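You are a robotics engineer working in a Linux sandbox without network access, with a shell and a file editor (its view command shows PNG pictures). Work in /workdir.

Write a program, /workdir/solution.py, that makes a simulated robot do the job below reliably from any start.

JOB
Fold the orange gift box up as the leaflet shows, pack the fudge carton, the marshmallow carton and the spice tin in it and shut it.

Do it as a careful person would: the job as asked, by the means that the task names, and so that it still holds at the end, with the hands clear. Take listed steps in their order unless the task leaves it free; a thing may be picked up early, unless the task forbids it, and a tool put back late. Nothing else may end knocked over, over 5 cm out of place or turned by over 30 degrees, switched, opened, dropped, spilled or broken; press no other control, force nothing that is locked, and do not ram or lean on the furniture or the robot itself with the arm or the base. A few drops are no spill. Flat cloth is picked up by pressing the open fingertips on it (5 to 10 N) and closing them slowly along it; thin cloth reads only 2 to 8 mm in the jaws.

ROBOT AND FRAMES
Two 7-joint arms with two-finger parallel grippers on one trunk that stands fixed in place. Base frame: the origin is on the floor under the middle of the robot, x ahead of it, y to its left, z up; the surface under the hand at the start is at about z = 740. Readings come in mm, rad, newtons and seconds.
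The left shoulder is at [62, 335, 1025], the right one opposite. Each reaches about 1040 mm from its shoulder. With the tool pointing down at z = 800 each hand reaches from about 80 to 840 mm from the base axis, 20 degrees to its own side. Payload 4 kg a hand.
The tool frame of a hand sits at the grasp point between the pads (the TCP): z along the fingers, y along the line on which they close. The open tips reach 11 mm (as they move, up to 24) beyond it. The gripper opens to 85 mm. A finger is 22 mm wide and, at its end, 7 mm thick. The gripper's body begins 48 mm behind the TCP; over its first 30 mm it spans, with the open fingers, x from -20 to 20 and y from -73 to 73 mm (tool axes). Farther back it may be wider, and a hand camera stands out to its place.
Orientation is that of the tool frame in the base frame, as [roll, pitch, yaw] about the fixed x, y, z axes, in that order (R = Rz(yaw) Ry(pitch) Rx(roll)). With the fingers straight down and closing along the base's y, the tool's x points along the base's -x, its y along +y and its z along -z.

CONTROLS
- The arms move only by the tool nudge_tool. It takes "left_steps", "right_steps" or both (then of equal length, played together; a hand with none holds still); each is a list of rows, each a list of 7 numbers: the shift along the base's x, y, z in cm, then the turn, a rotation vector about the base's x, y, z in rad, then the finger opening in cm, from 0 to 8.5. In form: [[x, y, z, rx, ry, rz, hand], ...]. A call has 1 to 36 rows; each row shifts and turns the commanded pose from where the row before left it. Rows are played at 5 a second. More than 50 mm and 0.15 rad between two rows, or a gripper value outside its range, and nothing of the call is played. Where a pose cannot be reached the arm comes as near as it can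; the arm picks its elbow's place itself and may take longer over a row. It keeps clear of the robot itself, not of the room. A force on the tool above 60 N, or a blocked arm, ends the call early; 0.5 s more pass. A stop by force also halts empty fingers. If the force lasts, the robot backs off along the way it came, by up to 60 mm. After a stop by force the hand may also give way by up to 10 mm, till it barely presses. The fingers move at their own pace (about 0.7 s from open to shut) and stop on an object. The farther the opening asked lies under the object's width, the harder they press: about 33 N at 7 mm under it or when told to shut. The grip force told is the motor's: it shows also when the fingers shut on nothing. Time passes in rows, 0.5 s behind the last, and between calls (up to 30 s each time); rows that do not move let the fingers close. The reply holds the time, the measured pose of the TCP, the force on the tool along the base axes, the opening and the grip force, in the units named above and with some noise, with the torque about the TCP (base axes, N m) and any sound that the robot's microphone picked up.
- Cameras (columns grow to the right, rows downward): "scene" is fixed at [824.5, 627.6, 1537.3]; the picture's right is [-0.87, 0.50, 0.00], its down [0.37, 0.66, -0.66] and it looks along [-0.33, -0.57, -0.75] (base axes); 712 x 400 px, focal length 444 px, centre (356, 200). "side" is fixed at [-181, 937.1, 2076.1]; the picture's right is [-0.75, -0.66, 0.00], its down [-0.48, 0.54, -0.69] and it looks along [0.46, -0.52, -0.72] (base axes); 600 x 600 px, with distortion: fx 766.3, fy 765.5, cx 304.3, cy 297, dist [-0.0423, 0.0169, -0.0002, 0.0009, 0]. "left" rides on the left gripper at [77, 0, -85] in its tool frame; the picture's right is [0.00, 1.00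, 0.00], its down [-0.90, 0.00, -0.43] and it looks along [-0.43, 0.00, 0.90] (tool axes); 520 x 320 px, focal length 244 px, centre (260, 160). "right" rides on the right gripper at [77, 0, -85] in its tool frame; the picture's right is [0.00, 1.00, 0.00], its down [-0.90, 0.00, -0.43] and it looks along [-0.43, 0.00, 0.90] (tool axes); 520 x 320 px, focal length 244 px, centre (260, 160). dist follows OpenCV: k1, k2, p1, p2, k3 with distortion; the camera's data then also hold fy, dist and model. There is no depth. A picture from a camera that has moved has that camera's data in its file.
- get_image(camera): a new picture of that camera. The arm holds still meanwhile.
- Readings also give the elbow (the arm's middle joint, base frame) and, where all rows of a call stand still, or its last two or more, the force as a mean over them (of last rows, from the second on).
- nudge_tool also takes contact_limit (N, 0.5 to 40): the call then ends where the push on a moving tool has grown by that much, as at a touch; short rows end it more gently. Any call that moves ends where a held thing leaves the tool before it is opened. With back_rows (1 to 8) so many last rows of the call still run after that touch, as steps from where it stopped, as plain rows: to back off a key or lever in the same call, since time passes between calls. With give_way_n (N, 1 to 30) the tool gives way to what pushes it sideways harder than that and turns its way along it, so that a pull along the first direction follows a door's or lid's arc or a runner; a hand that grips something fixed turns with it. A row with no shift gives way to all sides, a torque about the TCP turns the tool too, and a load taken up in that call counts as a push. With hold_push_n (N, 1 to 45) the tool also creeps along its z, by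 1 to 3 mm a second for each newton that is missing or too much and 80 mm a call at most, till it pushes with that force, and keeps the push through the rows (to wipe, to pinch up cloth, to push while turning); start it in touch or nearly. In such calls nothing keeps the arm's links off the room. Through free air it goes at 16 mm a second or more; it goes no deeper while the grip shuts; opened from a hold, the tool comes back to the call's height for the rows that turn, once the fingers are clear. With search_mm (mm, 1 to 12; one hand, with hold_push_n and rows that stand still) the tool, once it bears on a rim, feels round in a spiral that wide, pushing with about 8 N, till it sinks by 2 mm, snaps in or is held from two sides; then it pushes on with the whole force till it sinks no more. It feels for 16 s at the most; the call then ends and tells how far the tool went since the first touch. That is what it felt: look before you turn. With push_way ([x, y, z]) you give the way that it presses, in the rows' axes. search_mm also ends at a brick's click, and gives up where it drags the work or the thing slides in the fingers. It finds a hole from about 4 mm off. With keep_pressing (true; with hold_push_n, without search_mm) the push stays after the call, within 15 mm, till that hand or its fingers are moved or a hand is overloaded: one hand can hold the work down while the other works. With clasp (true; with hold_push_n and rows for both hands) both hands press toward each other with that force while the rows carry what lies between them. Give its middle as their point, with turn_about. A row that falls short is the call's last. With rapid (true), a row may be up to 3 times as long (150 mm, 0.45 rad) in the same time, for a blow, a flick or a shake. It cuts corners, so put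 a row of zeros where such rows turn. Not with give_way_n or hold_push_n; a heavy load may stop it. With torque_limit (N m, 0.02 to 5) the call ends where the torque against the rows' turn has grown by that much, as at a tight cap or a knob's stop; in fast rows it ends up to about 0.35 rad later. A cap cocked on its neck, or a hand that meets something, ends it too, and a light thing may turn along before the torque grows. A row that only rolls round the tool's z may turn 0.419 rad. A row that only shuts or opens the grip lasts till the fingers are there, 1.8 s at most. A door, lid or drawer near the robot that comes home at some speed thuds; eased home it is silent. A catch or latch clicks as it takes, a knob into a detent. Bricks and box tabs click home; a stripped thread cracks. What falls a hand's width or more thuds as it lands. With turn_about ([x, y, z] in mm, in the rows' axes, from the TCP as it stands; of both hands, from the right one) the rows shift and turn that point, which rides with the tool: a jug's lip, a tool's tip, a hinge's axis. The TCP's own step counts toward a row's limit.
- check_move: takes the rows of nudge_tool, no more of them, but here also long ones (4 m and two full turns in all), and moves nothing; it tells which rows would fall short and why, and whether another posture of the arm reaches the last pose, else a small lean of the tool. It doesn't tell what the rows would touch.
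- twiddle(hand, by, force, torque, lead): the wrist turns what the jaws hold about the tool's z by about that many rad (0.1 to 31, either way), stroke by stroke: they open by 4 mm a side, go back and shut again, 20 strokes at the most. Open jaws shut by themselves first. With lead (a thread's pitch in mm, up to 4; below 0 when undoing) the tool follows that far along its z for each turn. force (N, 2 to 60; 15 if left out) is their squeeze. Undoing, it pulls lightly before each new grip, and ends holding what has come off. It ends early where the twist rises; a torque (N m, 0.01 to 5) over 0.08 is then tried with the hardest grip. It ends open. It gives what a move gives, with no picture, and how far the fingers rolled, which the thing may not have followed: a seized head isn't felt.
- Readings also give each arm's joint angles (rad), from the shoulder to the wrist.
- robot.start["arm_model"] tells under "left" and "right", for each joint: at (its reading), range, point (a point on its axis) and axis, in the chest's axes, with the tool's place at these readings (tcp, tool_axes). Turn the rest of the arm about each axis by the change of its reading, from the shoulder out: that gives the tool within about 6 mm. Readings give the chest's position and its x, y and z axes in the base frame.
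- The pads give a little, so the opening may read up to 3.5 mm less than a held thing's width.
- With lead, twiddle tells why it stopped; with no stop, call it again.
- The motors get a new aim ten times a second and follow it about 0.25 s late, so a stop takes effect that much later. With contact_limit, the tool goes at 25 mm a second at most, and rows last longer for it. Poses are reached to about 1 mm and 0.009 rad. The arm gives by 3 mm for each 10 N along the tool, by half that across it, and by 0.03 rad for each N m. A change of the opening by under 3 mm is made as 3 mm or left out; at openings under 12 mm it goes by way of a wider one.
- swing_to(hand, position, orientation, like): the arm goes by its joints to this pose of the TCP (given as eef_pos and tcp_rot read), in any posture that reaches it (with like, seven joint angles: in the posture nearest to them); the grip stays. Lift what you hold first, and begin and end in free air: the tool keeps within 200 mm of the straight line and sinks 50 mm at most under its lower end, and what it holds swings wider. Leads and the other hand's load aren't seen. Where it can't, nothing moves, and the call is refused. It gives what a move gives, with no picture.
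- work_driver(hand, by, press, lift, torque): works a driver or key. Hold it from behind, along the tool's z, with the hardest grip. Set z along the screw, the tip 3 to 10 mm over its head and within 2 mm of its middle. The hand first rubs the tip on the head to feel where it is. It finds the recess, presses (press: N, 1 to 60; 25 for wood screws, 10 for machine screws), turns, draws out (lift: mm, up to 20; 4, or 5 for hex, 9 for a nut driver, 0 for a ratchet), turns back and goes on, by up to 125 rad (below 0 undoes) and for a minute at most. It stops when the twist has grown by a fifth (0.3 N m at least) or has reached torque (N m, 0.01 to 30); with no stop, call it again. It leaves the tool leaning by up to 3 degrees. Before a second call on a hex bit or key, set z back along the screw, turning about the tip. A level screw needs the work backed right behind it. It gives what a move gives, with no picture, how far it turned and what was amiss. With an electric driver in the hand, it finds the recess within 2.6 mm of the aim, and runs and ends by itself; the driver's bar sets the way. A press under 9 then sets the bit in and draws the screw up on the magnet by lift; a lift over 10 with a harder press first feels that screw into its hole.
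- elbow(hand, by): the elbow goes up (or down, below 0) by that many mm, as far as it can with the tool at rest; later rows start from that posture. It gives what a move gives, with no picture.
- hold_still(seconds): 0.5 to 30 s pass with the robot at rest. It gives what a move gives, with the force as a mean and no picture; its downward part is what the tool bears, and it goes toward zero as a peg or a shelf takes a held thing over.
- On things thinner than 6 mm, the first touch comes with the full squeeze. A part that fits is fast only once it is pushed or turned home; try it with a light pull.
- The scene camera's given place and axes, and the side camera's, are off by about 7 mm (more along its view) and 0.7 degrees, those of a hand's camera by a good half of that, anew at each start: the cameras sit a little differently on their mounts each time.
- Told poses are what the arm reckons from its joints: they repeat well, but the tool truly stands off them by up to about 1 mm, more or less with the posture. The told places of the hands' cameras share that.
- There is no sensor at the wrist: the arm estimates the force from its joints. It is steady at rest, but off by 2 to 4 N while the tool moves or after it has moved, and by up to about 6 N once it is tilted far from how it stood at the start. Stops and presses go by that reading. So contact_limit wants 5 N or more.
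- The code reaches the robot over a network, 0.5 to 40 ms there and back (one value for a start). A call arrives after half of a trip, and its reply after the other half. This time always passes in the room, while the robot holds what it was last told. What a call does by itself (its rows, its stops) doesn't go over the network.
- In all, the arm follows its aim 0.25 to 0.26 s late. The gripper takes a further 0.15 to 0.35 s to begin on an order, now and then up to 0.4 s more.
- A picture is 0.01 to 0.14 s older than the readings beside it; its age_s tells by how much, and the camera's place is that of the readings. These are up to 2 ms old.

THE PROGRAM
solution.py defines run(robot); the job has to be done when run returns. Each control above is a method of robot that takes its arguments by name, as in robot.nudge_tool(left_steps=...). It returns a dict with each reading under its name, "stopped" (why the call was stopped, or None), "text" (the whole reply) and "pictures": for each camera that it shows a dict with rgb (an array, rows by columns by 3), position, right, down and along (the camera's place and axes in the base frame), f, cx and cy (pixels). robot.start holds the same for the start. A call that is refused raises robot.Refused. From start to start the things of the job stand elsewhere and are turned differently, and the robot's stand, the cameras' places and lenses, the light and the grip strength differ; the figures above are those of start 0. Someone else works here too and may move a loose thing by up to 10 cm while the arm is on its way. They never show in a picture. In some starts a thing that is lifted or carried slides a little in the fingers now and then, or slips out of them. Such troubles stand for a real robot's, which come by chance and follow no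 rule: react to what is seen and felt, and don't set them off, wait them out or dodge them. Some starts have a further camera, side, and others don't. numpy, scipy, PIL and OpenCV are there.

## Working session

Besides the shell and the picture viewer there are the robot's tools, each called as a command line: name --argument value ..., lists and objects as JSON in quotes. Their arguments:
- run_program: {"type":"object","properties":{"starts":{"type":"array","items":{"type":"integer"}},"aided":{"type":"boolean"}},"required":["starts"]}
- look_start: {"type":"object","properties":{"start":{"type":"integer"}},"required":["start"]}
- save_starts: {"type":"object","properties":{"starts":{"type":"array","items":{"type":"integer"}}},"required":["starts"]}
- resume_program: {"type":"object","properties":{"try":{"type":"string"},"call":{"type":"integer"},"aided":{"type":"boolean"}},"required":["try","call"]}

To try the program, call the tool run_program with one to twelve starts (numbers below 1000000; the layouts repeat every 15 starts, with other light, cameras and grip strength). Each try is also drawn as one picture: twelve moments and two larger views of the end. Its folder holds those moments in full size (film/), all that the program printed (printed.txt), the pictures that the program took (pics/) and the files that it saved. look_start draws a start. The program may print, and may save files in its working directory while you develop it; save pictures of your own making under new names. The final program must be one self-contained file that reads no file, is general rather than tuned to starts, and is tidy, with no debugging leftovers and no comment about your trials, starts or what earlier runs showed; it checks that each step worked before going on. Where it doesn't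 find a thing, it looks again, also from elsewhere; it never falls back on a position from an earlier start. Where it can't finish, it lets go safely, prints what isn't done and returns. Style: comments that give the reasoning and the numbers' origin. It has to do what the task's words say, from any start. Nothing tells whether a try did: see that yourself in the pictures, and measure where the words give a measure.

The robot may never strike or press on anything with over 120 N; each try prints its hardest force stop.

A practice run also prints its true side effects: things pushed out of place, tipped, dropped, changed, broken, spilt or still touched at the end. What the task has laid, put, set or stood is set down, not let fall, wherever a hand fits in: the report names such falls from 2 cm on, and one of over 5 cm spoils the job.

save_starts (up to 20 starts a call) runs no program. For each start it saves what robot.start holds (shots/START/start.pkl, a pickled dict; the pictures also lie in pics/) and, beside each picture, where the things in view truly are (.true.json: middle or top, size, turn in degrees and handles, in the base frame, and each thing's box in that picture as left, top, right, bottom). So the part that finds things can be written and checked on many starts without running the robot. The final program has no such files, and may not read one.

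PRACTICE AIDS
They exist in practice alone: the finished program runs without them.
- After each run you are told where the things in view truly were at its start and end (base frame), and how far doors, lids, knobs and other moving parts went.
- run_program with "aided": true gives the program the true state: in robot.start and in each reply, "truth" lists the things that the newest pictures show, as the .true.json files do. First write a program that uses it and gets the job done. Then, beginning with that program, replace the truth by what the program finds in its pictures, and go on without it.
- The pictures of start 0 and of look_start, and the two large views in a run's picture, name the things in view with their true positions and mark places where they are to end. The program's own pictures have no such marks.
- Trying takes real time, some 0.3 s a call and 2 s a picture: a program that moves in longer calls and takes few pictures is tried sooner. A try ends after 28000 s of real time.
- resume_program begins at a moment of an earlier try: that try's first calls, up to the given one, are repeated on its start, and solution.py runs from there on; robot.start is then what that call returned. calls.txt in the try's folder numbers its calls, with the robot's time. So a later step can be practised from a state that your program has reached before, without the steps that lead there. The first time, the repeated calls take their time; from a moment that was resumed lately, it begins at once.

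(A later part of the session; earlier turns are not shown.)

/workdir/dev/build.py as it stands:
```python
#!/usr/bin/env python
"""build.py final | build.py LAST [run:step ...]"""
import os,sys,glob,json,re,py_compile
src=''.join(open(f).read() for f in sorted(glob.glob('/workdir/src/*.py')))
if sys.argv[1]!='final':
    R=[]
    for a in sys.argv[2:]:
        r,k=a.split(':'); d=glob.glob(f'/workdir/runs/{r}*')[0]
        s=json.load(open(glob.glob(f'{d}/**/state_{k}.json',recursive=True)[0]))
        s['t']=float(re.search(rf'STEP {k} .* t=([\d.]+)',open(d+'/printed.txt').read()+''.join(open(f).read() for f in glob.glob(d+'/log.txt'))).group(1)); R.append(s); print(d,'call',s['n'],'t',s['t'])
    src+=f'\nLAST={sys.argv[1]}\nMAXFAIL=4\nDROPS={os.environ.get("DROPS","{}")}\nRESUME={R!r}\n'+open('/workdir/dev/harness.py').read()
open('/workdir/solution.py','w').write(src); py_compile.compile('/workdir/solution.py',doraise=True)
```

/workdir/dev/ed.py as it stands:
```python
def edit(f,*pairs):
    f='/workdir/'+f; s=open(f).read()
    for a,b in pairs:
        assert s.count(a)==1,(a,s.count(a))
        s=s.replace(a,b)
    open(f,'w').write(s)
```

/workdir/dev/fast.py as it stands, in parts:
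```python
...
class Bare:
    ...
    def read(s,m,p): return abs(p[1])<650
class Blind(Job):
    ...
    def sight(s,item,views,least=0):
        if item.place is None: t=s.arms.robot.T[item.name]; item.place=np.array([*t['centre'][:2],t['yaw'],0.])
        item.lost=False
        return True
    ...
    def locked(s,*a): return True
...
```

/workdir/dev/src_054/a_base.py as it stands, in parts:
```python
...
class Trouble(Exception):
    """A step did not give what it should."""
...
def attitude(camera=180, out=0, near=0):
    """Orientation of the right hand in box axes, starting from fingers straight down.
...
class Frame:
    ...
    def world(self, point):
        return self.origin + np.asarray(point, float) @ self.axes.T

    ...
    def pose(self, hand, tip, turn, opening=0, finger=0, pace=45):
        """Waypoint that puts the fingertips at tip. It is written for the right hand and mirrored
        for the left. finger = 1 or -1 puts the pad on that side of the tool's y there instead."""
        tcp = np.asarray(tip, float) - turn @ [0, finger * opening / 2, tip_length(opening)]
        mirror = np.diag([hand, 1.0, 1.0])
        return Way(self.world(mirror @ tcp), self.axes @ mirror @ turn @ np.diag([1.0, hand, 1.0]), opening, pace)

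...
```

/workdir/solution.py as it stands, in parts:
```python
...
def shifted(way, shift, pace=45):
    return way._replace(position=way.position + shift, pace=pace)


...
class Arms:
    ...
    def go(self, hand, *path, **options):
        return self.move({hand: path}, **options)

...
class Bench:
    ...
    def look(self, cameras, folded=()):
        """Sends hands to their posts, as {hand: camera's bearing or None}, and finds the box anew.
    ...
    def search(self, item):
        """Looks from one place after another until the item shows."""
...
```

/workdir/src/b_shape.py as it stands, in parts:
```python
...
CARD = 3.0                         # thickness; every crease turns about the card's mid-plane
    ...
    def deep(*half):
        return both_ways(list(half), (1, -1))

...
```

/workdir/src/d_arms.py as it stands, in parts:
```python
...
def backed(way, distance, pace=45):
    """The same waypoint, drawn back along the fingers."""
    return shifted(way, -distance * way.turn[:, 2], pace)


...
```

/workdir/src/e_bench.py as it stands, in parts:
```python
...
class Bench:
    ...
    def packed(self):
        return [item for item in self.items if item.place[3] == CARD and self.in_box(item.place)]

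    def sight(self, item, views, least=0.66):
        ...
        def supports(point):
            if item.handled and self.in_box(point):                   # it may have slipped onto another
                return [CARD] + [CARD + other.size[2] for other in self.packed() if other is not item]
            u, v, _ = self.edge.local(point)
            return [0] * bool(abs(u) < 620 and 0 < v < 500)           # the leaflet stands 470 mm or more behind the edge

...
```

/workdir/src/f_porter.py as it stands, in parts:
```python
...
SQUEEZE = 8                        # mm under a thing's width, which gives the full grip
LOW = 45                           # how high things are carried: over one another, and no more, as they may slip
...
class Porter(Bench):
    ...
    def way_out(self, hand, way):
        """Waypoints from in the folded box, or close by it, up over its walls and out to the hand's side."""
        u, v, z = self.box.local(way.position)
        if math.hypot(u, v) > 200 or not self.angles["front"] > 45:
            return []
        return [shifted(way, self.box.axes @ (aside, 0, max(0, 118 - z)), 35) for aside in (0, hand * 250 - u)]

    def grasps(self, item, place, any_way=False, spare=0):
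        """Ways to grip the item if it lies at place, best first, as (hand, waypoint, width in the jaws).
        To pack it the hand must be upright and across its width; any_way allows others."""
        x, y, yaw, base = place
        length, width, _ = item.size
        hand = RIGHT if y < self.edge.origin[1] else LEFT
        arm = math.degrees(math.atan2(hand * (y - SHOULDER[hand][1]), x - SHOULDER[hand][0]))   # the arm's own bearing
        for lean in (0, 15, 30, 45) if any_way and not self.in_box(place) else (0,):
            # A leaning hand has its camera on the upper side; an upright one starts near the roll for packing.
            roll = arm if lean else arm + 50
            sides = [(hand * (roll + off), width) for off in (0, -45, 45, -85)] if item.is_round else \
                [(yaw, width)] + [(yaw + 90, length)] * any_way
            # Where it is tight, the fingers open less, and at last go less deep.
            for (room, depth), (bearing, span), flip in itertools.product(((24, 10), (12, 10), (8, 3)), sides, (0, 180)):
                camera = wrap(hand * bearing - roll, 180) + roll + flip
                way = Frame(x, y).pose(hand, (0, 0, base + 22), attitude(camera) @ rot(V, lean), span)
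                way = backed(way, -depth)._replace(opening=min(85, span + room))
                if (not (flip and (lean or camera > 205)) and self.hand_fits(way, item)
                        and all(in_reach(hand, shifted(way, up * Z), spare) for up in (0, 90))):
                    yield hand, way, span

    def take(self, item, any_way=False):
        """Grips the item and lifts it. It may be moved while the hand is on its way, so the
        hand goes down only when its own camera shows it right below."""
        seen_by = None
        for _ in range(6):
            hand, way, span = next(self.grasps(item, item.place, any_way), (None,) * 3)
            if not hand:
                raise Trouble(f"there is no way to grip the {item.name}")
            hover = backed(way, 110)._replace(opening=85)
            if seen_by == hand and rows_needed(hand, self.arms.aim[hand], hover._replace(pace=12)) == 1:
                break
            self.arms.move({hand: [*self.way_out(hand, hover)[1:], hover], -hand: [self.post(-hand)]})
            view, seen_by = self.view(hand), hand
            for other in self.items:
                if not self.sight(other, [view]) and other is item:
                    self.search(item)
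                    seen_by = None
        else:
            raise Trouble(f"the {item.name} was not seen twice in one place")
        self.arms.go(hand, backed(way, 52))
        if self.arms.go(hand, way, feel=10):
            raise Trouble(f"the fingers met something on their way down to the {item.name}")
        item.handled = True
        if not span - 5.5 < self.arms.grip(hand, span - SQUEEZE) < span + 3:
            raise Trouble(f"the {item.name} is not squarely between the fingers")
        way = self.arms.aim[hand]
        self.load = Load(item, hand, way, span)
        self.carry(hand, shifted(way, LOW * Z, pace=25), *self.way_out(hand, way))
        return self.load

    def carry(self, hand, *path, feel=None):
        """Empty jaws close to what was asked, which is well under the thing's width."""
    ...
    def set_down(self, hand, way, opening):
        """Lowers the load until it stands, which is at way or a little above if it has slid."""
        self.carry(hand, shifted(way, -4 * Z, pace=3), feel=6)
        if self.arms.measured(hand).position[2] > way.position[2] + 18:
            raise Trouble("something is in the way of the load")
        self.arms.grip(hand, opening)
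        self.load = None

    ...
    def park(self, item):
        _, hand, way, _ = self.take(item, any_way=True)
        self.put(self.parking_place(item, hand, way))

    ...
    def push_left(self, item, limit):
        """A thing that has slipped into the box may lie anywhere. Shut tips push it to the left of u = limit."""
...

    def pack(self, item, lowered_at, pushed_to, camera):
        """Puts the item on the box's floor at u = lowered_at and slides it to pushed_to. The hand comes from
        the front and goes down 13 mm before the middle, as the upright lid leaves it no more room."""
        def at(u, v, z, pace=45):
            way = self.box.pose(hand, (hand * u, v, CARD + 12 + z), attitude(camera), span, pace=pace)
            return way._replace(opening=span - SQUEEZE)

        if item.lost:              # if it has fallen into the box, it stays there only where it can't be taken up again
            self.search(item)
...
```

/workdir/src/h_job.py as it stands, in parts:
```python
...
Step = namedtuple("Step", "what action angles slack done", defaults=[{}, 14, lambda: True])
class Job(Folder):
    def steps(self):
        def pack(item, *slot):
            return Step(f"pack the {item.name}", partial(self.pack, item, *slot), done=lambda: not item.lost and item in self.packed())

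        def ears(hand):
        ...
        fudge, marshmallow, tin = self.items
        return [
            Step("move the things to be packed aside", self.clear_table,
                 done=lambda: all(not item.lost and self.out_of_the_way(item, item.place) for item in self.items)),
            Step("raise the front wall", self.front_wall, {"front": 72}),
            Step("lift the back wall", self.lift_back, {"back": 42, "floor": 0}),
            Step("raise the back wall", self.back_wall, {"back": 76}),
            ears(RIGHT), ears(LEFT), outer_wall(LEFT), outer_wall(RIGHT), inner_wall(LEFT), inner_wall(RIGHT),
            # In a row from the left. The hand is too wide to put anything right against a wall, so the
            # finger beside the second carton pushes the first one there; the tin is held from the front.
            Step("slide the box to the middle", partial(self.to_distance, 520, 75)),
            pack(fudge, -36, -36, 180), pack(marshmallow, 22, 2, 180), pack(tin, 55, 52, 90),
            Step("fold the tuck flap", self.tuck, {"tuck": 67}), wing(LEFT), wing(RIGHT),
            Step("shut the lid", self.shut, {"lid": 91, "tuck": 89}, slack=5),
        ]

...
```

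```bash
cd /workdir; cat runs/058_start72/log.txt | grep -v " look " | cut -c1-170
```

```text
STEP 11 pack the fudge carton #276 t=577.40 real=0
  #278 fudge [0.8, 0.8, 0.8] [698.5 399.7 -14.1   0. ] 42 [ 1.5 -1.3 -0.1]
  #278 marsh [0.85, 0.85, 0.63] [578.6 398.8  -9.9   0. ] 42 [ 1.6 -1.2  0.1]
DROP fudge -36 # 292 -> [-38.8 -19.7  18. ] yaw 2.0 tilt 0 fresh True
pack the fudge carton: the fudge carton has slipped from the fingers
pack the fudge carton: not done yet
  #303 fudge [0.87, 0.87, 0.84] [498.8  38.7   1.8   3. ] 42 [-0.2 -1.3 -0.2]
  #305 fudge [0.77, 0.77, 0.57] [497.2  37.7   3.    3. ] 42 [-1.8 -2.3  1. ]
  #316 set_down:869 TEXT ["stopped in row 5 (left hand): the force on the tool changed by as much as was asked; the commanded pose now lies on the row's line, as far alon
  #319 fudge [0.77, 0.6, 0.59] [513.9  39.   -1.5   3. ] 42 [-2.1 -1.  -0.5]
STEP 12 pack the marshmallow carton #322 t=657.50 real=97
  #324 fudge [0.36, 0.29, 0.29] no
  #324 marsh [0.76, 0.76, 0.58] [577.6 399.3  -9.6   0. ] 42 [ 0.6 -0.7  0.4]
DROP marsh 22 # 338 -> [ 20.7 -20.8  19. ] yaw -175.0 tilt 0 fresh True
pack the marshmallow carton: the marshmallow carton has slipped from the fingers
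pack the marshmallow carton: not done yet
  #349 marsh [0.88, 0.88, 0.85] [495.8 -19.3   5.1   3. ] 42 [-1.2 -0.3  0.1]
  #351 fudge [0.82, 0.82, 0.66] [515.   39.1  -0.6   3. ] 42 [-1.  -0.9  0.4]
  #351 marsh [0.84, 0.84, 0.69] [495.9 -19.7   5.4   3. ] 42 [-1.1 -0.7  0.4]
DROP marsh -5 # 365 -> [ 23.7 -18.7  24. ] yaw 179.0 tilt 90 fresh True
pack the marshmallow carton: the marshmallow carton has slipped from the fingers
pack the marshmallow carton: not done yet
  #376 marsh [0.8, 0.79, 0.78] [498.8 -25.7  -0.6   3. ] 32 [-1.2 -0.7  0.4]
  #378 fudge [0.84, 0.84, 0.67] [514.7  39.8   0.    3. ] 42 [-1.3 -1.2  1. ]
  #378 marsh [0.79, 0.79, 0.62] [498.8 -25.6  -0.6   3. ] 32 [-1.2 -0.6  0.4]
  #389 set_down:869 TEXT ["stopped in row 3 (right hand): the force on the tool changed by as much as was asked; the commanded pose now lies on the row's line, as far alo
  #392 fudge [0.82, 0.64, 0.6] [514.7  44.5   0.    3. ] 42 [-1.3 -0.5  0. ]
  #392 marsh [0.78, 0.78, 0.68] [515.   -3.5   0.    3. ] 32 [-1.  -0.5  0. ]
STEP 13 pack the spice tin #395 t=789.20 real=266
  #397 fudge [0.5, 0.5, 0.43] no
  #397 spice [0.75, 0.75] [ 595.3 -391.6    0.     0. ] 49 [  0.3   0.4 -50. ]
DROP spice 93 # 411 -> [ 92.8 -18.6  77. ] yaw 101.0 tilt 3 fresh True
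pack the spice tin: the spice tin has slipped from the fingers
pack the spice tin: not done yet
  #422 spice [0.63, 0.63, 0.57] [497.3 -89.3   0.   45. ] 49 [-2.7  4.7 79. ]
  #424 fudge [0.48, 0.43, 0.42] no
  #424 marsh [0.8, 0.8, 0.62] [515.7  -2.3  -0.6   3. ] 32 [-0.3  0.7 -0.6]
  #424 spice [0.6, 0.57, 0.49] no
  #427 spice [0.63, 0.63, 0.58] [496.7 -89.4   0.   45. ] 49 [-3.3  4.6 79. ]
  #429 fudge [0.56, 0.53, 0.53] no
  #429 marsh [0.81, 0.81, 0.63] [515.7  -2.3  -0.6   3. ] 32 [-0.3  0.7 -0.6]
  #429 spice [0.6, 0.59, 0.52] no
  #432 spice [0.65, 0.65, 0.6] [496.4 -89.1   0.   45. ] 49 [-3.6  4.9 79. ]
  #434 fudge [0.52, 0.45, 0.42] no
  #434 marsh [0.8, 0.8, 0.61] [515.5  -2.6   0.    3. ] 32 [-0.5  0.4  0. ]
  #434 spice [0.61, 0.58, 0.5] no
  #437 spice [0.65, 0.64, 0.6] [496.8 -89.1   0.   45. ] 49 [-3.2  4.9 79. ]
  #439 fudge [0.48, 0.43, 0.43] no
  #439 marsh [0.81, 0.8, 0.62] [515.6  -2.4  -0.6   3. ] 32 [-0.4  0.6 -0.6]
  #439 spice [0.55, 0.55, 0.51] no
  #442 spice [0.64, 0.64, 0.59] [496.5 -89.5   0.   45. ] 49 [-3.5  4.5 79. ]
  #444 fudge [0.43, 0.41, 0.4] no
  #444 marsh [0.81, 0.81, 0.62] [515.4  -1.9  -0.6   3. ] 32 [-0.6  1.1 -0.6]
  #444 spice [0.6, 0.59, 0.49] no
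  #447 spice [0.64, 0.61, 0.58] [497.1 -89.5   0.   45. ] 49 [-2.9  4.5 79. ]
  #449 fudge [0.57, 0.5, 0.5] no
  #449 marsh [0.81, 0.81, 0.65] [515.4  -1.6   0.    3. ] 32 [-0.6  1.4  0. ]
  #449 spice [0.6, 0.57, 0.5] no
  #452 spice [0.65, 0.65, 0.59] [497.  -89.5   0.   45. ] 49 [-3.   4.5 79. ]
pack the spice tin: the spice tin was not seen twice in one place
pack the spice tin: not done yet
  #459 fudge [0.51, 0.43, 0.43] no
  #459 marsh [0.81, 0.81, 0.65] [515.2  -2.   -0.6   3. ] 32 [-0.8  1.  -0.6]
  #459 spice [0.61, 0.57, 0.5] no
  #462 spice [0.64, 0.64, 0.59] [497.  -89.3   0.   45. ] 49 [-3.   4.7 79. ]
  #464 fudge [0.54, 0.51, 0.5] no
  #464 marsh [0.81, 0.81, 0.63] [515.6  -2.4   0.    3. ] 32 [-0.4  0.6  0. ]
  #464 spice [0.6, 0.57, 0.51] no
  #467 spice [0.64, 0.63, 0.59] [497.6 -89.4   0.   45. ] 49 [-2.4  4.6 79. ]
  #469 fudge [0.53, 0.52, 0.49] no
  #469 marsh [0.81, 0.81, 0.63] [515.6  -2.2   0.    3. ] 32 [-0.4  0.8  0. ]
  #469 spice [0.62, 0.59, 0.53] no
  #472 spice [0.64, 0.63, 0.59] [496.9 -89.2   0.   45. ] 49 [-3.1  4.8 79. ]
  #474 fudge [0.53, 0.51, 0.5] no
  #474 marsh [0.8, 0.8, 0.63] [515.6  -1.8   0.    3. ] 32 [-0.4  1.2  0. ]
  #474 spice [0.6, 0.56, 0.49] no
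  #477 spice [0.65, 0.64, 0.58] [496.9 -89.6   0.   45. ] 49 [-3.1  4.4 79. ]
  #479 fudge [0.53, 0.51, 0.48] no
  #479 marsh [0.8, 0.8, 0.65] [516.   -2.2   0.    3. ] 32 [-0.   0.8  0. ]
  #479 spice [0.61, 0.57, 0.51] no
  #482 spice [0.64, 0.64, 0.59] [497.  -89.5   0.   45. ] 49 [-3.   4.5 79. ]
  #484 fudge [0.53, 0.47, 0.41] no
  #484 marsh [0.8, 0.8, 0.62] [515.3  -2.1   0.    3. ] 32 [-0.7  0.9  0. ]
  #484 spice [0.62, 0.57, 0.49] no
  #487 spice [0.64, 0.63, 0.59] [497.6 -90.9   0.   45. ] 49 [-2.4  3.1 79. ]
pack the spice tin: the spice tin was not seen twice in one place
pack the spice tin: not done yet
  #495 fudge [0.46, 0.41, 0.4] no
  #495 marsh [0.77, 0.77, 0.6] [515.4  -2.5  -0.3   3. ] 32 [-0.6  0.5 -0.3]
  #495 spice [0.6, 0.55, 0.49] no
  #498 spice [0.64, 0.61, 0.58] [496.5 -89.4   0.   45. ] 49 [-3.5  4.6 79. ]
  #500 fudge [0.48, 0.47, 0.4] no
  #500 marsh [0.79, 0.79, 0.62] [515.3  -2.4  -0.9   3. ] 32 [-0.7  0.6 -0.9]
  #500 spice [0.62, 0.57, 0.49] no
  #503 spice [0.66, 0.66, 0.58] [496.8 -89.7   0.   45. ] 49 [-3.2  4.3 79. ]
  #505 fudge [0.53, 0.48, 0.46] no
  #505 marsh [0.79, 0.79, 0.61] [515.7  -2.4  -0.9   3. ] 32 [-0.3  0.6 -0.9]
  #505 spice [0.61, 0.56, 0.5] no
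  #508 spice [0.64, 0.64, 0.58] [496.9 -89.1   0.   45. ] 49 [-3.1  4.9 79. ]
  #510 fudge [0.42, 0.41, 0.33] no
  #510 marsh [0.79, 0.79, 0.59] [515.4  -2.6  -0.9   3. ] 32 [-0.6  0.4 -0.9]
  #510 spice [0.59, 0.55, 0.51] no
  #513 spice [0.65, 0.65, 0.59] [496.9 -89.2   0.   45. ] 49 [-3.1  4.8 79. ]
  #515 fudge [0.52, 0.46, 0.43] no
  #515 marsh [0.79, 0.79, 0.62] [515.3  -2.5  -0.9   3. ] 32 [-0.7  0.5 -0.9]
  #515 spice [0.6, 0.56, 0.5] no
  #518 spice [0.63, 0.61, 0.58] [496.5 -89.3   0.   45. ] 49 [-3.5  4.7 79. ]
  #520 fudge [0.58, 0.55, 0.48] no
  #520 marsh [0.8, 0.8, 0.64] [515.4  -2.2  -0.6   3. ] 32 [-0.6  0.8 -0.6]
  #520 spice [0.59, 0.56, 0.5] no
  #523 spice [0.61, 0.6, 0.58] [497.1 -89.2   0.   45. ] 49 [-2.9  4.8 79. ]
pack the spice tin: the spice tin was not seen twice in one place
pack the spice tin: not done yet
STOPPED four tries have failed
```

```bash
cd /workdir; python - <<'EOF'
import sys; sys.path.insert(0,'/workdir/dev')
from ed import edit
edit('src/e_bench.py',
('''# it may have slipped onto another
                return [CARD] + [''','''# it may have slipped onto a side wall or another thing
                return [CARD, 61] + ['''))
EOF
DROPS='{"fudge":[-92],"marsh":[-75],"spice":[93]}' python dev/build.py 13 054_start72:11
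```

```text
/workdir/runs/054_start72 call 276 t 577.2
```

resume_program --try "054_start72" --call 276 --aided true

```text
start 72: the program ran to its end; ended at 722 s after 96 calls; force stops 0; side effects: marshmallow carton was let fall 3 cm into its place; picture: runs/059_start72/film.png
truly, at the start (base frame, mm): orange gift box middle [599.0, -17.0, 741.0], turned -165.0 degrees; fudge carton middle [688.0, 300.0, 755.0], turned 166.0 degrees; orange gift box inside top [600.0, -21.0, 743.0], turned -165.0 degrees; marshmallow carton middle [652.0, 200.0, 756.0], turned -10.0 degrees; spice tin middle [595.0, -392.0, 756.0], turned 50.0 degrees; orange gift box right lid wing middle [540.0, -220.0, 741.0], turned to 0.0 degrees (shut 90.0, open 0.0); orange gift box right back ear middle [503.0, -135.0, 741.0], turned to 0.0 degrees (shut 90.0, open 0.0); orange gift box lid middle [645.0, -191.0, 741.0], turned to -0.0 degrees (shut 90.0, open 0.0); orange gift box back wall middle [622.0, -105.0, 741.0], turned to -0.0 degrees (shut 90.0, open 0.0); orange gift box right outer wall middle [475.0, -50.0, 741.0], turned to -0.0 degrees (shut 90.0, open 0.0); orange gift box right wall top middle [444.0, -59.0, 741.0], turned to -0.0 degrees (shut 90.0, open 0.0); orange gift box right inner wall middle [413.0, -67.0, 741.0], turned to -0.0 degrees (shut 90.0, open 0.0); orange gift box tuck flap middle [667.0, -273.0, 741.0], turned to -0.0 degrees (shut 90.0, open 0.0); orange gift box right front ear middle [457.0, 37.0, 741.0], turned to -0.0 degrees (shut 90.0, open 0.0); orange gift box front wall middle [575.0, 70.0, 741.0], turned to 0.0 degrees (shut 90.0, open 0.0); orange gift box left lid wing middle [750.0, -164.0, 741.0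], turned to 0.0 degrees (shut 90.0, open 0.0)
truly, at the end (base frame, mm): orange gift box middle [519.0, 1.0, 741.0], turned -90.0 degrees; fudge carton middle [518.0, 37.0, 758.0], turned 179.0 degrees; orange gift box inside top [523.0, 1.0, 743.0], turned -90.0 degrees; marshmallow carton middle [500.0, 57.0, 794.0], turned 176.0 degrees; spice tin middle [595.0, -392.0, 756.0], turned 50.0 degrees; orange gift box left lid wing middle [580.0, 109.0, 861.0], turned to 10.2 degrees (shut 90.0, open 0.0); orange gift box right lid wing middle [584.0, -108.0, 861.0], turned to -1.1 degrees (shut 90.0, open 0.0); orange gift box tuck flap middle [586.0, 1.0, 945.0], turned to -0.0 degrees (shut 90.0, open 0.0); orange gift box left wall top middle [519.0, 96.0, 800.0], turned to 83.9 degrees (shut 90.0, open 0.0); orange gift box right wall top middle [519.0, -94.0, 799.0], turned to 93.5 degrees (shut 90.0, open 0.0); orange gift box lid middle [584.0, 1.0, 859.0], turned to -1.1 degrees (shut 90.0, open 0.0); orange gift box left outer wall middle [519.0, 99.0, 771.0], turned to 89.5 degrees (shut 90.0, open 0.0); orange gift box right outer wall middle [519.0, -98.0, 771.0], turned to 89.5 degrees (shut 90.0, open 0.0); orange gift box left inner wall middle [519.0, 92.0, 772.0], turned to 95.4 degrees (shut 90.0, open 0.0); orange gift box right inner wall middle [519.0, -90.0, 771.0], turned to 85.8 degrees (shut 90.0, open 0.0); orange gift box left back ear middle [554.0, 96.0, 770.0], turned to 89.5 degrees (shut 90.0, open 0.0)
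truly, parts that move: orange gift box right lid wing turns from 90 (shut) to 0 (open) degrees: 0 at the start, -1.1 to 0 on the way, -1.1 at the end; orange gift box right back ear turns from 90 (shut) to 0 (open) degrees: 0 at the start, 0 to 89.5 on the way, 89.5 at the end; orange gift box lid turns from 90 (shut) to 0 (open) degrees: -0 at the start, -1.1 to -0 on the way, -1.1 at the end; orange gift box back wall turns from 90 (shut) to 0 (open) degrees: -0 at the start, -0 to 89.2 on the way, 89.2 at the end; orange gift box right outer wall turns from 90 (shut) to 0 (open) degrees: -0 at the start, -0 to 89.5 on the way, 89.5 at the end; orange gift box right wall top turns from 90 (shut) to 0 (open) degrees: -0 at the start, -0 to 93.5 on the way, 93.5 at the end; orange gift box right inner wall turns from 90 (shut) to 0 (open) degrees: -0 at the start, -0 to 85.8 on the way, 85.8 at the end; orange gift box tuck flap turns from 90 (shut) to 0 (open) degrees: -0 at the start, -0 to -0 on the way, -0 at the end
DROP fudge -92 # 292 -> [-183.8  -20.8   15. ] yaw 0.0 tilt 180 fresh True
pack the fudge carton: the fudge carton has slipped from the fingers
pack the fudge carton: not done yet
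DROP marsh -75 # 345 -> [-56.4 -20.1  54. ] yaw 176.0 tilt 90 fresh True
pack the marshmallow carton: the marshmallow carton has slipped from the fingers
pack the marshmallow carton: not done yet
pack the marshmallow carton: there is no way to grip the marshmallow carton
pack the marshmallow carton: not done yet
pack the marshmallow carton: there is no way to grip the marshmallow carton
pack the marshmallow carton: not done yet
pack the marshmallow carton: there is no way to grip the marshmallow carton
pack the marshmallow carton: not done yet
STOPPED four tries have failed
```

```bash
cd /workdir; cat runs/059_start72/log.txt | grep -v " look " | grep -v " no$" | cut -c1-140 | head -60
```

```text
STEP 11 pack the fudge carton #276 t=577.40 real=0
  #278 fudge [0.79, 0.79, 0.79] [698.5 399.9 -14.4   0. ] 42 [ 1.5 -1.1 -0.4]
  #278 marsh [0.85, 0.85, 0.64] [578.4 398.7 -10.5   0. ] 42 [ 1.4 -1.3 -0.5]
DROP fudge -92 # 292 -> [-183.8  -20.8   15. ] yaw 0.0 tilt 180 fresh True
pack the fudge carton: the fudge carton has slipped from the fingers
pack the fudge carton: not done yet
  #310 fudge [0.81, 0.81, 0.6] [498.4 185.2   0.    0. ] 42 [0.4 0.2 0. ]
  #312 fudge [0.77, 0.76, 0.57] [499.  184.3   0.    0. ] 42 [ 1.  -0.7  0. ]
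  #323 set_down:869 TEXT ["stopped in row 6 (left hand): the force on the tool changed by as much as was asked; the commanded pose now lies 
  #326 fudge [0.79, 0.79, 0.5] [516.4  36.   -0.6   3. ] 42 [-1.6 -1.   0.4]
STEP 12 pack the marshmallow carton #329 t=671.50 real=112
  #331 marsh [0.75, 0.75, 0.57] [578.2 399.3  -9.9   0. ] 42 [ 1.2 -0.7  0.1]
DROP marsh -75 # 345 -> [-56.4 -20.1  54. ] yaw 176.0 tilt 90 fresh True
pack the marshmallow carton: the marshmallow carton has slipped from the fingers
pack the marshmallow carton: not done yet
  #357 marsh [0.75, 0.75, 0.71] [500.2  55.2  -3.9  33. ] 32 [ 0.2 -1.8  0.1]
pack the marshmallow carton: there is no way to grip the marshmallow carton
pack the marshmallow carton: not done yet
pack the marshmallow carton: there is no way to grip the marshmallow carton
pack the marshmallow carton: not done yet
pack the marshmallow carton: there is no way to grip the marshmallow carton
pack the marshmallow carton: not done yet
STOPPED four tries have failed
```

```bash
cd /workdir; python - <<'EOF'
import sys; sys.path.insert(0,'/workdir/dev')
from ed import edit
edit('src/f_porter.py',
('''        length, width, _ = item.size
''','''        length, width, height = item.size
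'''),
('''            # Where it is tight, the fingers open less, and at last go less deep.
            for (room, depth), (bearing, span), flip in itertools.product(((24, 10), (12, 10), (8, 3)), sides, (0, 180)):
''','''            # Where it is tight, the fingers open less, and at last take only the top 11 mm.
            holds = [(24, 22), (12, 22)] + [(8, height - 1)] * any_way
            for (room, level), (bearing, span), flip in itertools.product(holds, sides, (0, 180)):
'''),
('''(0, 0, base + 22)''','''(0, 0, base + level)'''),
('''backed(way, -depth)._replace''','''backed(way, -10)._replace'''),
('''max(0, 118 - z)''','''max(0, 125 - z)'''),
('''            if not hand:
                raise''','''            if not hand:
                item.lost = item not in self.packed()                 # it is looked for anew
                raise'''),
)
EOF
DROPS='{"marsh":[-75],"spice":[93]}' python dev/build.py 13 054_start72:11
```

```text
/workdir/runs/054_start72 call 276 t 577.2
```

resume_program --try "054_start72" --call 276 --aided true

```text
start 72: the program ran to its end; ended at 757 s after 110 calls; force stops 0; side effects: marshmallow carton was let fall 4 cm into its place; picture: runs/060_start72/film.png
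truly, at the start (base frame, mm): orange gift box middle [599.0, -17.0, 741.0], turned -165.0 degrees; fudge carton middle [688.0, 300.0, 755.0], turned 166.0 degrees; orange gift box inside top [600.0, -21.0, 743.0], turned -165.0 degrees; marshmallow carton middle [652.0, 200.0, 756.0], turned -10.0 degrees; spice tin middle [595.0, -392.0, 756.0], turned 50.0 degrees; orange gift box right lid wing middle [540.0, -220.0, 741.0], turned to 0.0 degrees (shut 90.0, open 0.0); orange gift box right back ear middle [503.0, -135.0, 741.0], turned to 0.0 degrees (shut 90.0, open 0.0); orange gift box lid middle [645.0, -191.0, 741.0], turned to -0.0 degrees (shut 90.0, open 0.0); orange gift box back wall middle [622.0, -105.0, 741.0], turned to -0.0 degrees (shut 90.0, open 0.0); orange gift box right outer wall middle [475.0, -50.0, 741.0], turned to -0.0 degrees (shut 90.0, open 0.0); orange gift box right wall top middle [444.0, -59.0, 741.0], turned to -0.0 degrees (shut 90.0, open 0.0); orange gift box right inner wall middle [413.0, -67.0, 741.0], turned to -0.0 degrees (shut 90.0, open 0.0); orange gift box tuck flap middle [667.0, -273.0, 741.0], turned to -0.0 degrees (shut 90.0, open 0.0); orange gift box right front ear middle [457.0, 37.0, 741.0], turned to -0.0 degrees (shut 90.0, open 0.0); orange gift box front wall middle [575.0, 70.0, 741.0], turned to 0.0 degrees (shut 90.0, open 0.0); orange gift box left lid wing middle [750.0, -164.0, 741.0], turned to 0.0 degrees (shut 90.0, open 0.0)
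truly, at the end (base frame, mm): orange gift box middle [518.0, 1.0, 741.0], turned -91.0 degrees; fudge carton middle [514.0, 38.0, 758.0], turned 0.0 degrees; orange gift box inside top [522.0, 1.0, 743.0], turned -91.0 degrees; marshmallow carton middle [498.0, 69.0, 792.0], turned 179.0 degrees; spice tin middle [506.0, -55.0, 759.0], turned 112.0 degrees; orange gift box left lid wing middle [580.0, 108.0, 861.0], turned to 10.2 degrees (shut 90.0, open 0.0); orange gift box right lid wing middle [582.0, -108.0, 861.0], turned to -1.1 degrees (shut 90.0, open 0.0); orange gift box tuck flap middle [585.0, 0.0, 945.0], turned to -0.0 degrees (shut 90.0, open 0.0); orange gift box left wall top middle [519.0, 96.0, 800.0], turned to 83.9 degrees (shut 90.0, open 0.0); orange gift box right wall top middle [517.0, -95.0, 799.0], turned to 93.5 degrees (shut 90.0, open 0.0); orange gift box lid middle [582.0, 0.0, 859.0], turned to -1.0 degrees (shut 90.0, open 0.0); orange gift box left outer wall middle [519.0, 99.0, 771.0], turned to 89.5 degrees (shut 90.0, open 0.0); orange gift box right outer wall middle [517.0, -98.0, 771.0], turned to 89.5 degrees (shut 90.0, open 0.0); orange gift box left inner wall middle [519.0, 92.0, 772.0], turned to 95.4 degrees (shut 90.0, open 0.0); orange gift box right inner wall middle [517.0, -91.0, 771.0], turned to 85.8 degrees (shut 90.0, open 0.0); orange gift box left back ear middle [554.0, 95.0, 770.0], turned to 89.5 degrees (shut 90.0, open 0.0)
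truly, parts that move: orange gift box right lid wing turns from 90 (shut) to 0 (open) degrees: 0 at the start, -1.1 to 0 on the way, -1.1 at the end; orange gift box right back ear turns from 90 (shut) to 0 (open) degrees: 0 at the start, 0 to 89.5 on the way, 89.5 at the end; orange gift box lid turns from 90 (shut) to 0 (open) degrees: -0 at the start, -1.1 to -0 on the way, -1 at the end; orange gift box back wall turns from 90 (shut) to 0 (open) degrees: -0 at the start, -0 to 89.3 on the way, 89.3 at the end; orange gift box right outer wall turns from 90 (shut) to 0 (open) degrees: -0 at the start, -0 to 89.5 on the way, 89.5 at the end; orange gift box right wall top turns from 90 (shut) to 0 (open) degrees: -0 at the start, -0 to 93.5 on the way, 93.5 at the end; orange gift box right inner wall turns from 90 (shut) to 0 (open) degrees: -0 at the start, -0 to 85.8 on the way, 85.8 at the end; orange gift box tuck flap turns from 90 (shut) to 0 (open) degrees: -0 at the start, -0 to -0 on the way, -0 at the end
DROP marsh -75 # 311 -> [-68.2 -20.8  52. ] yaw 180.0 tilt 61 fresh True
pack the marshmallow carton: the marshmallow carton has slipped from the fingers
pack the marshmallow carton: not done yet
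pack the marshmallow carton: there is no way to grip the marshmallow carton
DROP spice 93 # 356 -> [ 93.2 -20.3  77. ] yaw 101.0 tilt 3 fresh True
pack the spice tin: the spice tin has slipped from the fingers
pack the spice tin: not done yet
STEP 14 END #386 t=756.70 real=258
```

```bash
cd /workdir; cat runs/060_start72/log.txt | grep -v " look " | grep -v " no$" | cut -c1-140 | head -60
```

```text
STEP 11 pack the fudge carton #276 t=577.40 real=0
  #278 fudge [0.8, 0.8, 0.8] [698.5 399.3 -14.4   0. ] 42 [ 1.5 -1.7 -0.4]
  #278 marsh [0.85, 0.85, 0.63] [578.6 398.8 -10.5   0. ] 42 [ 1.6 -1.2 -0.5]
  #289 set_down:871 TEXT ["stopped in row 6 (left hand): the force on the tool changed by as much as was asked; the commanded pose now lies 
  #292 fudge [0.75, 0.59, 0.57] [513.2  36.3   0.    3. ] 42 [-0.8 -1.7  0. ]
STEP 12 pack the marshmallow carton #295 t=616.00 real=55
  #297 marsh [0.77, 0.76, 0.56] [578.1 399.  -10.2   0. ] 42 [ 1.1 -1.  -0.2]
DROP marsh -75 # 311 -> [-68.2 -20.8  52. ] yaw 180.0 tilt 61 fresh True
pack the marshmallow carton: the marshmallow carton has slipped from the fingers
pack the marshmallow carton: not done yet
  #322 marsh [0.8, 0.75, 0.75] [497.5  52.2   0.6  33. ] 42 [ -0.5 -16.8   0.6]
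  #324 fudge [0.75, 0.75, 0.7] [513.3  37.    0.    3. ] 42 [-0.7 -1.   0. ]
  #324 marsh [0.68, 0.68, 0.64] [499.8  42.8   0.6  33. ] 42 [  1.8 -26.2   0.6]
  #326 fudge [0.73, 0.7, 0.7] [513.5  37.8  -0.9   3. ] 42 [-0.5 -0.2 -0.9]
  #329 marsh [0.8, 0.76, 0.75] [497.3  52.3   1.5  33. ] 42 [ -0.7 -16.7   1.5]
  #331 fudge [0.74, 0.74, 0.68] [512.8  36.8  -0.9   3. ] 42 [-1.2 -1.2 -0.9]
  #331 marsh [0.68, 0.67, 0.64] [500.1  42.6  -0.6  33. ] 42 [  2.1 -26.4  -0.6]
  #333 fudge [0.72, 0.72, 0.66] [513.1  37.9   0.6   3. ] 42 [-0.9 -0.1  0.6]
  #333 marsh [0.66, 0.65, 0.59] [483.9  74.2 -89.7   3. ] 42 [-14.1   5.2 -89.7]
pack the marshmallow carton: there is no way to grip the marshmallow carton
STEP 13 pack the spice tin #340 t=692.40 real=165
  #342 spice [0.75, 0.75] [ 595.7 -391.7    0.     0. ] 49 [  0.7   0.3 -50. ]
DROP spice 93 # 356 -> [ 93.2 -20.3  77. ] yaw 101.0 tilt 3 fresh True
pack the spice tin: the spice tin has slipped from the fingers
pack the spice tin: not done yet
  #367 spice [0.63, 0.63, 0.55] [496.6 -93.7   0.   61. ] 49 [-1.4  1.3 79. ]
  #369 spice [0.59, 0.59, 0.5] [498.  -93.1   0.   61. ] 49 [-0.   1.9 79. ]
  #380 set_down:871 TEXT ["stopped in row 6 (right hand): the force on the tool changed by as much as was asked; the commanded pose now lies
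  #383 spice [0.81, 0.81, 0.54] [505.5 -54.9   0.    3. ] 49 [-0.5  0.1 68. ]
STEP 14 END #386 t=756.70 real=258
```

```bash
cd /workdir; python - <<'EOF'
import sys,re; sys.path.insert(0,'/workdir/dev')
from ed import edit
s=open('src/f_porter.py').read()
i=s.index('    def pack(self')
s=s[:i]+'''    def pack(self, item, free_from, lowered_at, goal, camera):
        """Lowers the item into the box at u = lowered_at and slides it to goal, as (u, v). With the fingers
        it needs the floor from u = free_from on. It goes down 13 mm before the middle, as the upright lid
        leaves the hand no more room, and comes in at 80 mm, which is 23 mm over the walls."""
        def at(u, v, z, pace=45):
            way = self.box.pose(hand, (hand * u, v, CARD + 12 + z), attitude(camera), span, pace=pace)
            return way._replace(opening=span - SQUEEZE)

        if item.lost:              # if it has fallen into the box, it stays there only where it can't be taken up again
            self.search(item)
        for other in self.packed():
            if other is not item:
                self.push_left(other, free_from)
        if not any(self.grasps(item, item.place, spare=4)):
            self.park(item)
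        _, hand, _, span = self.take(item)
        for _ in range(3):
            # The roll is done out to the side, where the camera can't meet the lid.
            self.carry(hand, at(hand * 250, -45, LOW))
            self.look({-hand: None})
            self.carry(hand, at(hand * 190, -20, 80), at(lowered_at, -20, 80, 35), at(lowered_at, -13, 80, 15))
            if not self.carry(hand, at(lowered_at, -13, 14), feel=8):
                break
            self.carry(hand, *self.way_out(hand, self.arms.aim[hand]))
        else:
            raise Trouble(f"the {item.name} meets something on its way into the box")
        self.carry(hand, at(*goal, 14, 10))
        self.set_down(hand, at(*goal, 0), span + 5)
        item.place = np.array([*self.box.world((*goal, 0))[:2], self.box.yaw + 90, CARD])
        released = self.arms.aim[hand]
        clear = shifted(released, self.box.axes @ (0, -30, 110))
        self.arms.go(hand, shifted(released, 30 * Z, 15), shifted(released, self.box.axes @ (0, -13 - goal[1], 60)),
                     clear, clear._replace(opening=85))
        view = self.view(hand)
        for other in self.items:
            self.sight(other, [view])
'''
open('src/f_porter.py','w').write(s)
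edit('src/h_job.py',
('''            pack(fudge, -36, -36, 180), pack(marshmallow, 22, 2, 180), pack(tin, 55, 52, 90),
''','''            pack(fudge, free_from=-67, lowered_at=-36, goal=(-36, -4), camera=180),
            pack(marshmallow, free_from=-9, lowered_at=22, goal=(2, -4), camera=180),
            pack(tin, free_from=29, lowered_at=55, goal=(52, -12), camera=90),
'''),
('''        def pack(item, *slot):
            return Step(f"pack the {item.name}", partial(self.pack, item, *slot), done=lambda: not item.lost and item in self.packed())
''','''        def pack(item, **slot):
            return Step(f"pack the {item.name}", partial(self.pack, item, **slot),
                        done=lambda: not item.lost and item in self.packed())
'''),
('''            # In a row from the left. The hand is too wide to put anything right against a wall, so the
            # finger beside the second carton pushes the first one there; the tin is held from the front.
            Step("slide the box to the middle", partial(self.to_distance, 520, 75)),
''','''            Step("slide the box to the middle", partial(self.to_distance, 520, 75)),
            # In a row from the left. The hand is too wide to put anything near a side wall, so the finger beside
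            # the second carton pushes the first one there, and the tin is held from the front and the back.
'''))
s=open('src/a_base.py').read()
open('src/a_base.py','w').write('''"""Folds the orange gift box, packs the two cartons and the tin in it, and shuts it.

The hands' cameras find the blank, the table's edge and the things by fitting their shapes to the pictures.
The things are set aside, and the blank is laid at the table's edge, where a finger gets under its panels.
The folds follow the leaflet: front and back wall, ears, outer walls, inner walls, the lid's flaps, the lid.
The things go in once the walls are locked. After each step the box is looked at, and a step that has not
worked is tried again. Lengths are in mm and angles in degrees.
"""
'''+s)
EOF
python dev/build.py final; python -m pyflakes solution.py 2>&1 | head; awk 'length>135' solution.py | wc -l; python dev/fast.py 0 6 2>&1 | tail -8; python dev/rand.py 0 20 pack | tail; python dev/build.py final; cp solution.py dev/final_061.py
```

```text
python3.13: No module named pyflakes
2
The box is folded, packed and shut.
The box is folded, packed and shut.
0 t 626 calls 300 15 swings []
6 t 615 calls 304 10 swings []
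('lift_back', 'r') 0:j6flip
('inner_wall', 'r') 0:y561
('inner_wall', 'l') 0:z911
strokes [ 0 13  7]
```

run_program --starts '[100,101,102,103,104,105,106,107,108,109,110,111]'

```text
start 100: the program ran to its end; ended at 822 s after 417 calls; force stops 0; side effects: none; picture: runs/061_start100/film.png
truly, at the start (base frame, mm): orange gift box middle [528.0, -129.0, 741.0], turned 20.0 degrees; fudge carton middle [555.0, 225.0, 755.0], turned 89.0 degrees; orange gift box inside top [527.0, -125.0, 743.0], turned 20.0 degrees; marshmallow carton middle [700.0, 320.0, 756.0], turned 127.0 degrees; spice tin middle [698.0, -303.0, 756.0], turned 106.0 degrees; orange gift box front wall middle [559.0, -213.0, 741.0], turned to 0.0 degrees (shut 90.0, open 0.0); orange gift box left front ear middle [444.0, -255.0, 741.0], turned to -0.0 degrees (shut 90.0, open 0.0); orange gift box left outer wall middle [408.0, -173.0, 741.0], turned to 0.0 degrees (shut 90.0, open 0.0); orange gift box left wall top middle [378.0, -184.0, 741.0], turned to 0.0 degrees (shut 90.0, open 0.0); orange gift box left inner wall middle [348.0, -195.0, 741.0], turned to 0.0 degrees (shut 90.0, open 0.0); orange gift box back wall middle [497.0, -44.0, 741.0], turned to -0.0 degrees (shut 90.0, open 0.0); orange gift box left back ear middle [382.0, -87.0, 741.0], turned to 0.0 degrees (shut 90.0, open 0.0); orange gift box right front ear middle [674.0, -170.0, 741.0], turned to -0.0 degrees (shut 90.0, open 0.0); orange gift box right outer wall middle [648.0, -85.0, 741.0], turned to 0.0 degrees (shut 90.0, open 0.0); orange gift box right wall top middle [678.0, -73.0, 741.0], turned to 0.0 degrees (shut 90.0, open 0.0); orange gift box tuck flap middle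 [436.0, 120.0, 741.0], turned to -0.0 degrees (shut 90.0, open 0.0)
truly, at the end (base frame, mm): orange gift box middle [520.0, 3.0, 741.0], turned -92.0 degrees; marshmallow carton middle [517.0, 2.0, 759.0], turned -2.0 degrees; spice tin middle [505.0, -48.0, 759.0], turned 152.0 degrees; orange gift box right wall top middle [517.0, -92.0, 800.0], turned to 81.8 degrees (shut 90.0, open 0.0); orange gift box left wall top middle [523.0, 98.0, 800.0], turned to 86.0 degrees (shut 90.0, open 0.0); orange gift box right lid wing middle [517.0, -85.0, 776.0], turned to 89.0 degrees (shut 90.0, open 0.0); orange gift box left lid wing middle [523.0, 90.0, 776.0], turned to 88.9 degrees (shut 90.0, open 0.0); orange gift box right outer wall middle [516.0, -96.0, 771.0], turned to 89.6 degrees (shut 90.0, open 0.0); orange gift box left outer wall middle [523.0, 101.0, 771.0], turned to 89.5 degrees (shut 90.0, open 0.0); orange gift box right inner wall middle [517.0, -89.0, 772.0], turned to 97.4 degrees (shut 90.0, open 0.0); orange gift box left inner wall middle [523.0, 94.0, 771.0], turned to 93.3 degrees (shut 90.0, open 0.0); orange gift box right back ear middle [550.0, -94.0, 769.0], turned to 89.6 degrees (shut 90.0, open 0.0); orange gift box left front ear middle [489.0, 99.0, 770.0], turned to 89.5 degrees (shut 90.0, open 0.0); orange gift box right front ear middle [482.0, -91.0, 770.0], turned to 89.5 degrees (shut 90.0, open 0.0); orange gift box left back ear middle [557.0, 97.0, 769.0], turned to 89.5 degrees (shut 90.0, open 0.0); orange gift box lid middle [520.0, 3.0, 797.0], turned to 90.9 degrees (shut 90.0, open 0.0)
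truly, parts that move: orange gift box front wall turns from 90 (shut) to 0 (open) degrees: 0 at the start, 0 to 132.7 on the way, 89.2 at the end; orange gift box left front ear turns from 90 (shut) to 0 (open) degrees: -0 at the start, -0 to 160.3 on the way, 89.5 at the end; orange gift box left outer wall turns from 90 (shut) to 0 (open) degrees: 0 at the start, 0 to 93.5 on the way, 89.5 at the end; orange gift box left wall top turns from 90 (shut) to 0 (open) degrees: 0 at the start, 0 to 90.5 on the way, 86 at the end; orange gift box left inner wall turns from 90 (shut) to 0 (open) degrees: 0 at the start, 0 to 110.8 on the way, 93.3 at the end; orange gift box back wall turns from 90 (shut) to 0 (open) degrees: -0 at the start, -0.6 to 134.5 on the way, 89.2 at the end; orange gift box left back ear turns from 90 (shut) to 0 (open) degrees: 0 at the start, -0.9 to 153.6 on the way, 89.5 at the end; orange gift box right front ear turns from 90 (shut) to 0 (open) degrees: -0 at the start, -0 to 160.5 on the way, 89.5 at the end
The box is folded, packed and shut.

start 101: the program ran to its end; ended at 813 s after 409 calls; force stops 0; side effects: none; picture: runs/061_start101/film.png
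truly, at the start (base frame, mm): orange gift box middle [478.0, 140.0, 741.0], turned -56.0 degrees; fudge carton middle [639.0, 458.0, 755.0], turned -141.0 degrees; orange gift box inside top [482.0, 142.0, 743.0], turned -56.0 degrees; marshmallow carton middle [521.0, 419.0, 756.0], turned 60.0 degrees; spice tin middle [546.0, -171.0, 756.0], turned -143.0 degrees; orange gift box right inner wall middle [586.0, -19.0, 741.0], turned to 0.0 degrees (shut 90.0, open 0.0); orange gift box right wall top middle [568.0, 8.0, 741.0], turned to 0.0 degrees (shut 90.0, open 0.0); orange gift box right front ear middle [473.0, -11.0, 741.0], turned to -0.0 degrees (shut 90.0, open 0.0); orange gift box right outer wall middle [550.0, 34.0, 741.0], turned to 0.0 degrees (shut 90.0, open 0.0); orange gift box left back ear middle [484.0, 291.0, 741.0], turned to 0.0 degrees (shut 90.0, open 0.0); orange gift box left lid wing middle [567.0, 331.0, 741.0], turned to 0.0 degrees (shut 90.0, open 0.0); orange gift box right back ear middle [621.0, 89.0, 741.0], turned to 0.0 degrees (shut 90.0, open 0.0); orange gift box left inner wall middle [371.0, 299.0, 741.0], turned to 0.0 degrees (shut 90.0, open 0.0); orange gift box left wall top middle [389.0, 272.0, 741.0], turned to 0.0 degrees (shut 90.0, open 0.0); orange gift box left outer wall middle [407.0, 246.0, 741.0], turned to 0.0 degrees (shut 90.0, open 0.0); orange gift box front wall middle [404.0, 89.0, 741.0], turned to 0.0 degrees (shut 90.0, open 0.0)
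truly, at the end (base frame, mm): orange gift box middle [519.0, -3.0, 741.0], turned -92.0 degrees; fudge carton middle [518.0, 47.0, 758.0], turned -2.0 degrees; orange gift box inside top [523.0, -4.0, 743.0], turned -92.0 degrees; marshmallow carton middle [514.0, -5.0, 759.0], turned -1.0 degrees; spice tin middle [505.0, -54.0, 759.0], turned -98.0 degrees; orange gift box left wall top middle [522.0, 92.0, 800.0], turned to 79.9 degrees (shut 90.0, open 0.0); orange gift box right wall top middle [516.0, -99.0, 800.0], turned to 82.4 degrees (shut 90.0, open 0.0); orange gift box left lid wing middle [521.0, 84.0, 776.0], turned to 89.0 degrees (shut 90.0, open 0.0); orange gift box left outer wall middle [522.0, 95.0, 771.0], turned to 89.6 degrees (shut 90.0, open 0.0); orange gift box right lid wing middle [516.0, -91.0, 776.0], turned to 89.0 degrees (shut 90.0, open 0.0); orange gift box right outer wall middle [516.0, -102.0, 771.0], turned to 89.6 degrees (shut 90.0, open 0.0); orange gift box left inner wall middle [521.0, 88.0, 772.0], turned to 99.3 degrees (shut 90.0, open 0.0); orange gift box right inner wall middle [516.0, -95.0, 772.0], turned to 96.9 degrees (shut 90.0, open 0.0); orange gift box left front ear middle [487.0, 93.0, 770.0], turned to 89.6 degrees (shut 90.0, open 0.0); orange gift box right back ear middle [549.0, -100.0, 769.0], turned to 89.6 degrees (shut 90.0, open 0.0); orange gift box left back ear middle [555.0, 91.0, 769.0], turned to 89.6 degrees (shut 90.0, open 0.0)
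truly, parts that move: orange gift box right inner wall turns from 90 (shut) to 0 (open) degrees: 0 at the start, 0 to 108.2 on the way, 96.9 at the end; orange gift box right wall top turns from 90 (shut) to 0 (open) degrees: 0 at the start, 0 to 99.3 on the way, 82.4 at the end; orange gift box right front ear turns from 90 (shut) to 0 (open) degrees: -0 at the start, -0 to 160.5 on the way, 89.5 at the end; orange gift box right outer wall turns from 90 (shut) to 0 (open) degrees: 0 at the start, 0 to 94.3 on the way, 89.6 at the end; orange gift box left back ear turns from 90 (shut) to 0 (open) degrees: 0 at the start, -1 to 151.6 on the way, 89.6 at the end; orange gift box left lid wing turns from 90 (shut) to 0 (open) degrees: 0 at the start, -2 to 150 on the way, 89 at the end; orange gift box right back ear turns from 90 (shut) to 0 (open) degrees: 0 at the start, 0 to 155.5 on the way, 89.6 at the end; orange gift box left inner wall turns from 90 (shut) to 0 (open) degrees: 0 at the start, 0 to 111 on the way, 99.3 at the end
pack the spice tin: the spice tin is not squarely between the fingers
pack the spice tin: not done yet
The box is folded, packed and shut.

start 102: the program ran to its end; ended at 777 s after 393 calls; force stops 0; side effects: none; picture: runs/061_start102/film.png
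truly, at the start (base frame, mm): orange gift box middle [599.0, -17.0, 741.0], turned -165.0 degrees; fudge carton middle [688.0, 300.0, 755.0], turned 166.0 degrees; orange gift box inside top [600.0, -21.0, 743.0], turned -165.0 degrees; marshmallow carton middle [652.0, 201.0, 756.0], turned -10.0 degrees; spice tin middle [595.0, -392.0, 756.0], turned 50.0 degrees; orange gift box right lid wing middle [541.0, -220.0, 741.0], turned to 0.0 degrees (shut 90.0, open 0.0); orange gift box tuck flap middle [667.0, -273.0, 741.0], turned to -0.0 degrees (shut 90.0, open 0.0); orange gift box lid middle [645.0, -191.0, 741.0], turned to -0.0 degrees (shut 90.0, open 0.0); orange gift box right back ear middle [503.0, -135.0, 741.0], turned to 0.0 degrees (shut 90.0, open 0.0); orange gift box back wall middle [622.0, -105.0, 741.0], turned to -0.0 degrees (shut 90.0, open 0.0); orange gift box left lid wing middle [750.0, -164.0, 741.0], turned to 0.0 degrees (shut 90.0, open 0.0); orange gift box front wall middle [575.0, 70.0, 741.0], turned to 0.0 degrees (shut 90.0, open 0.0); orange gift box right front ear middle [457.0, 37.0, 741.0], turned to -0.0 degrees (shut 90.0, open 0.0); orange gift box right outer wall middle [475.0, -50.0, 741.0], turned to -0.0 degrees (shut 90.0, open 0.0); orange gift box right wall top middle [444.0, -58.0, 741.0], turned to -0.0 degrees (shut 90.0, open 0.0); orange gift box right inner wall middle [413.0, -67.0, 741.0], turned to -0.0 degrees (shut 90.0, open 0.0)
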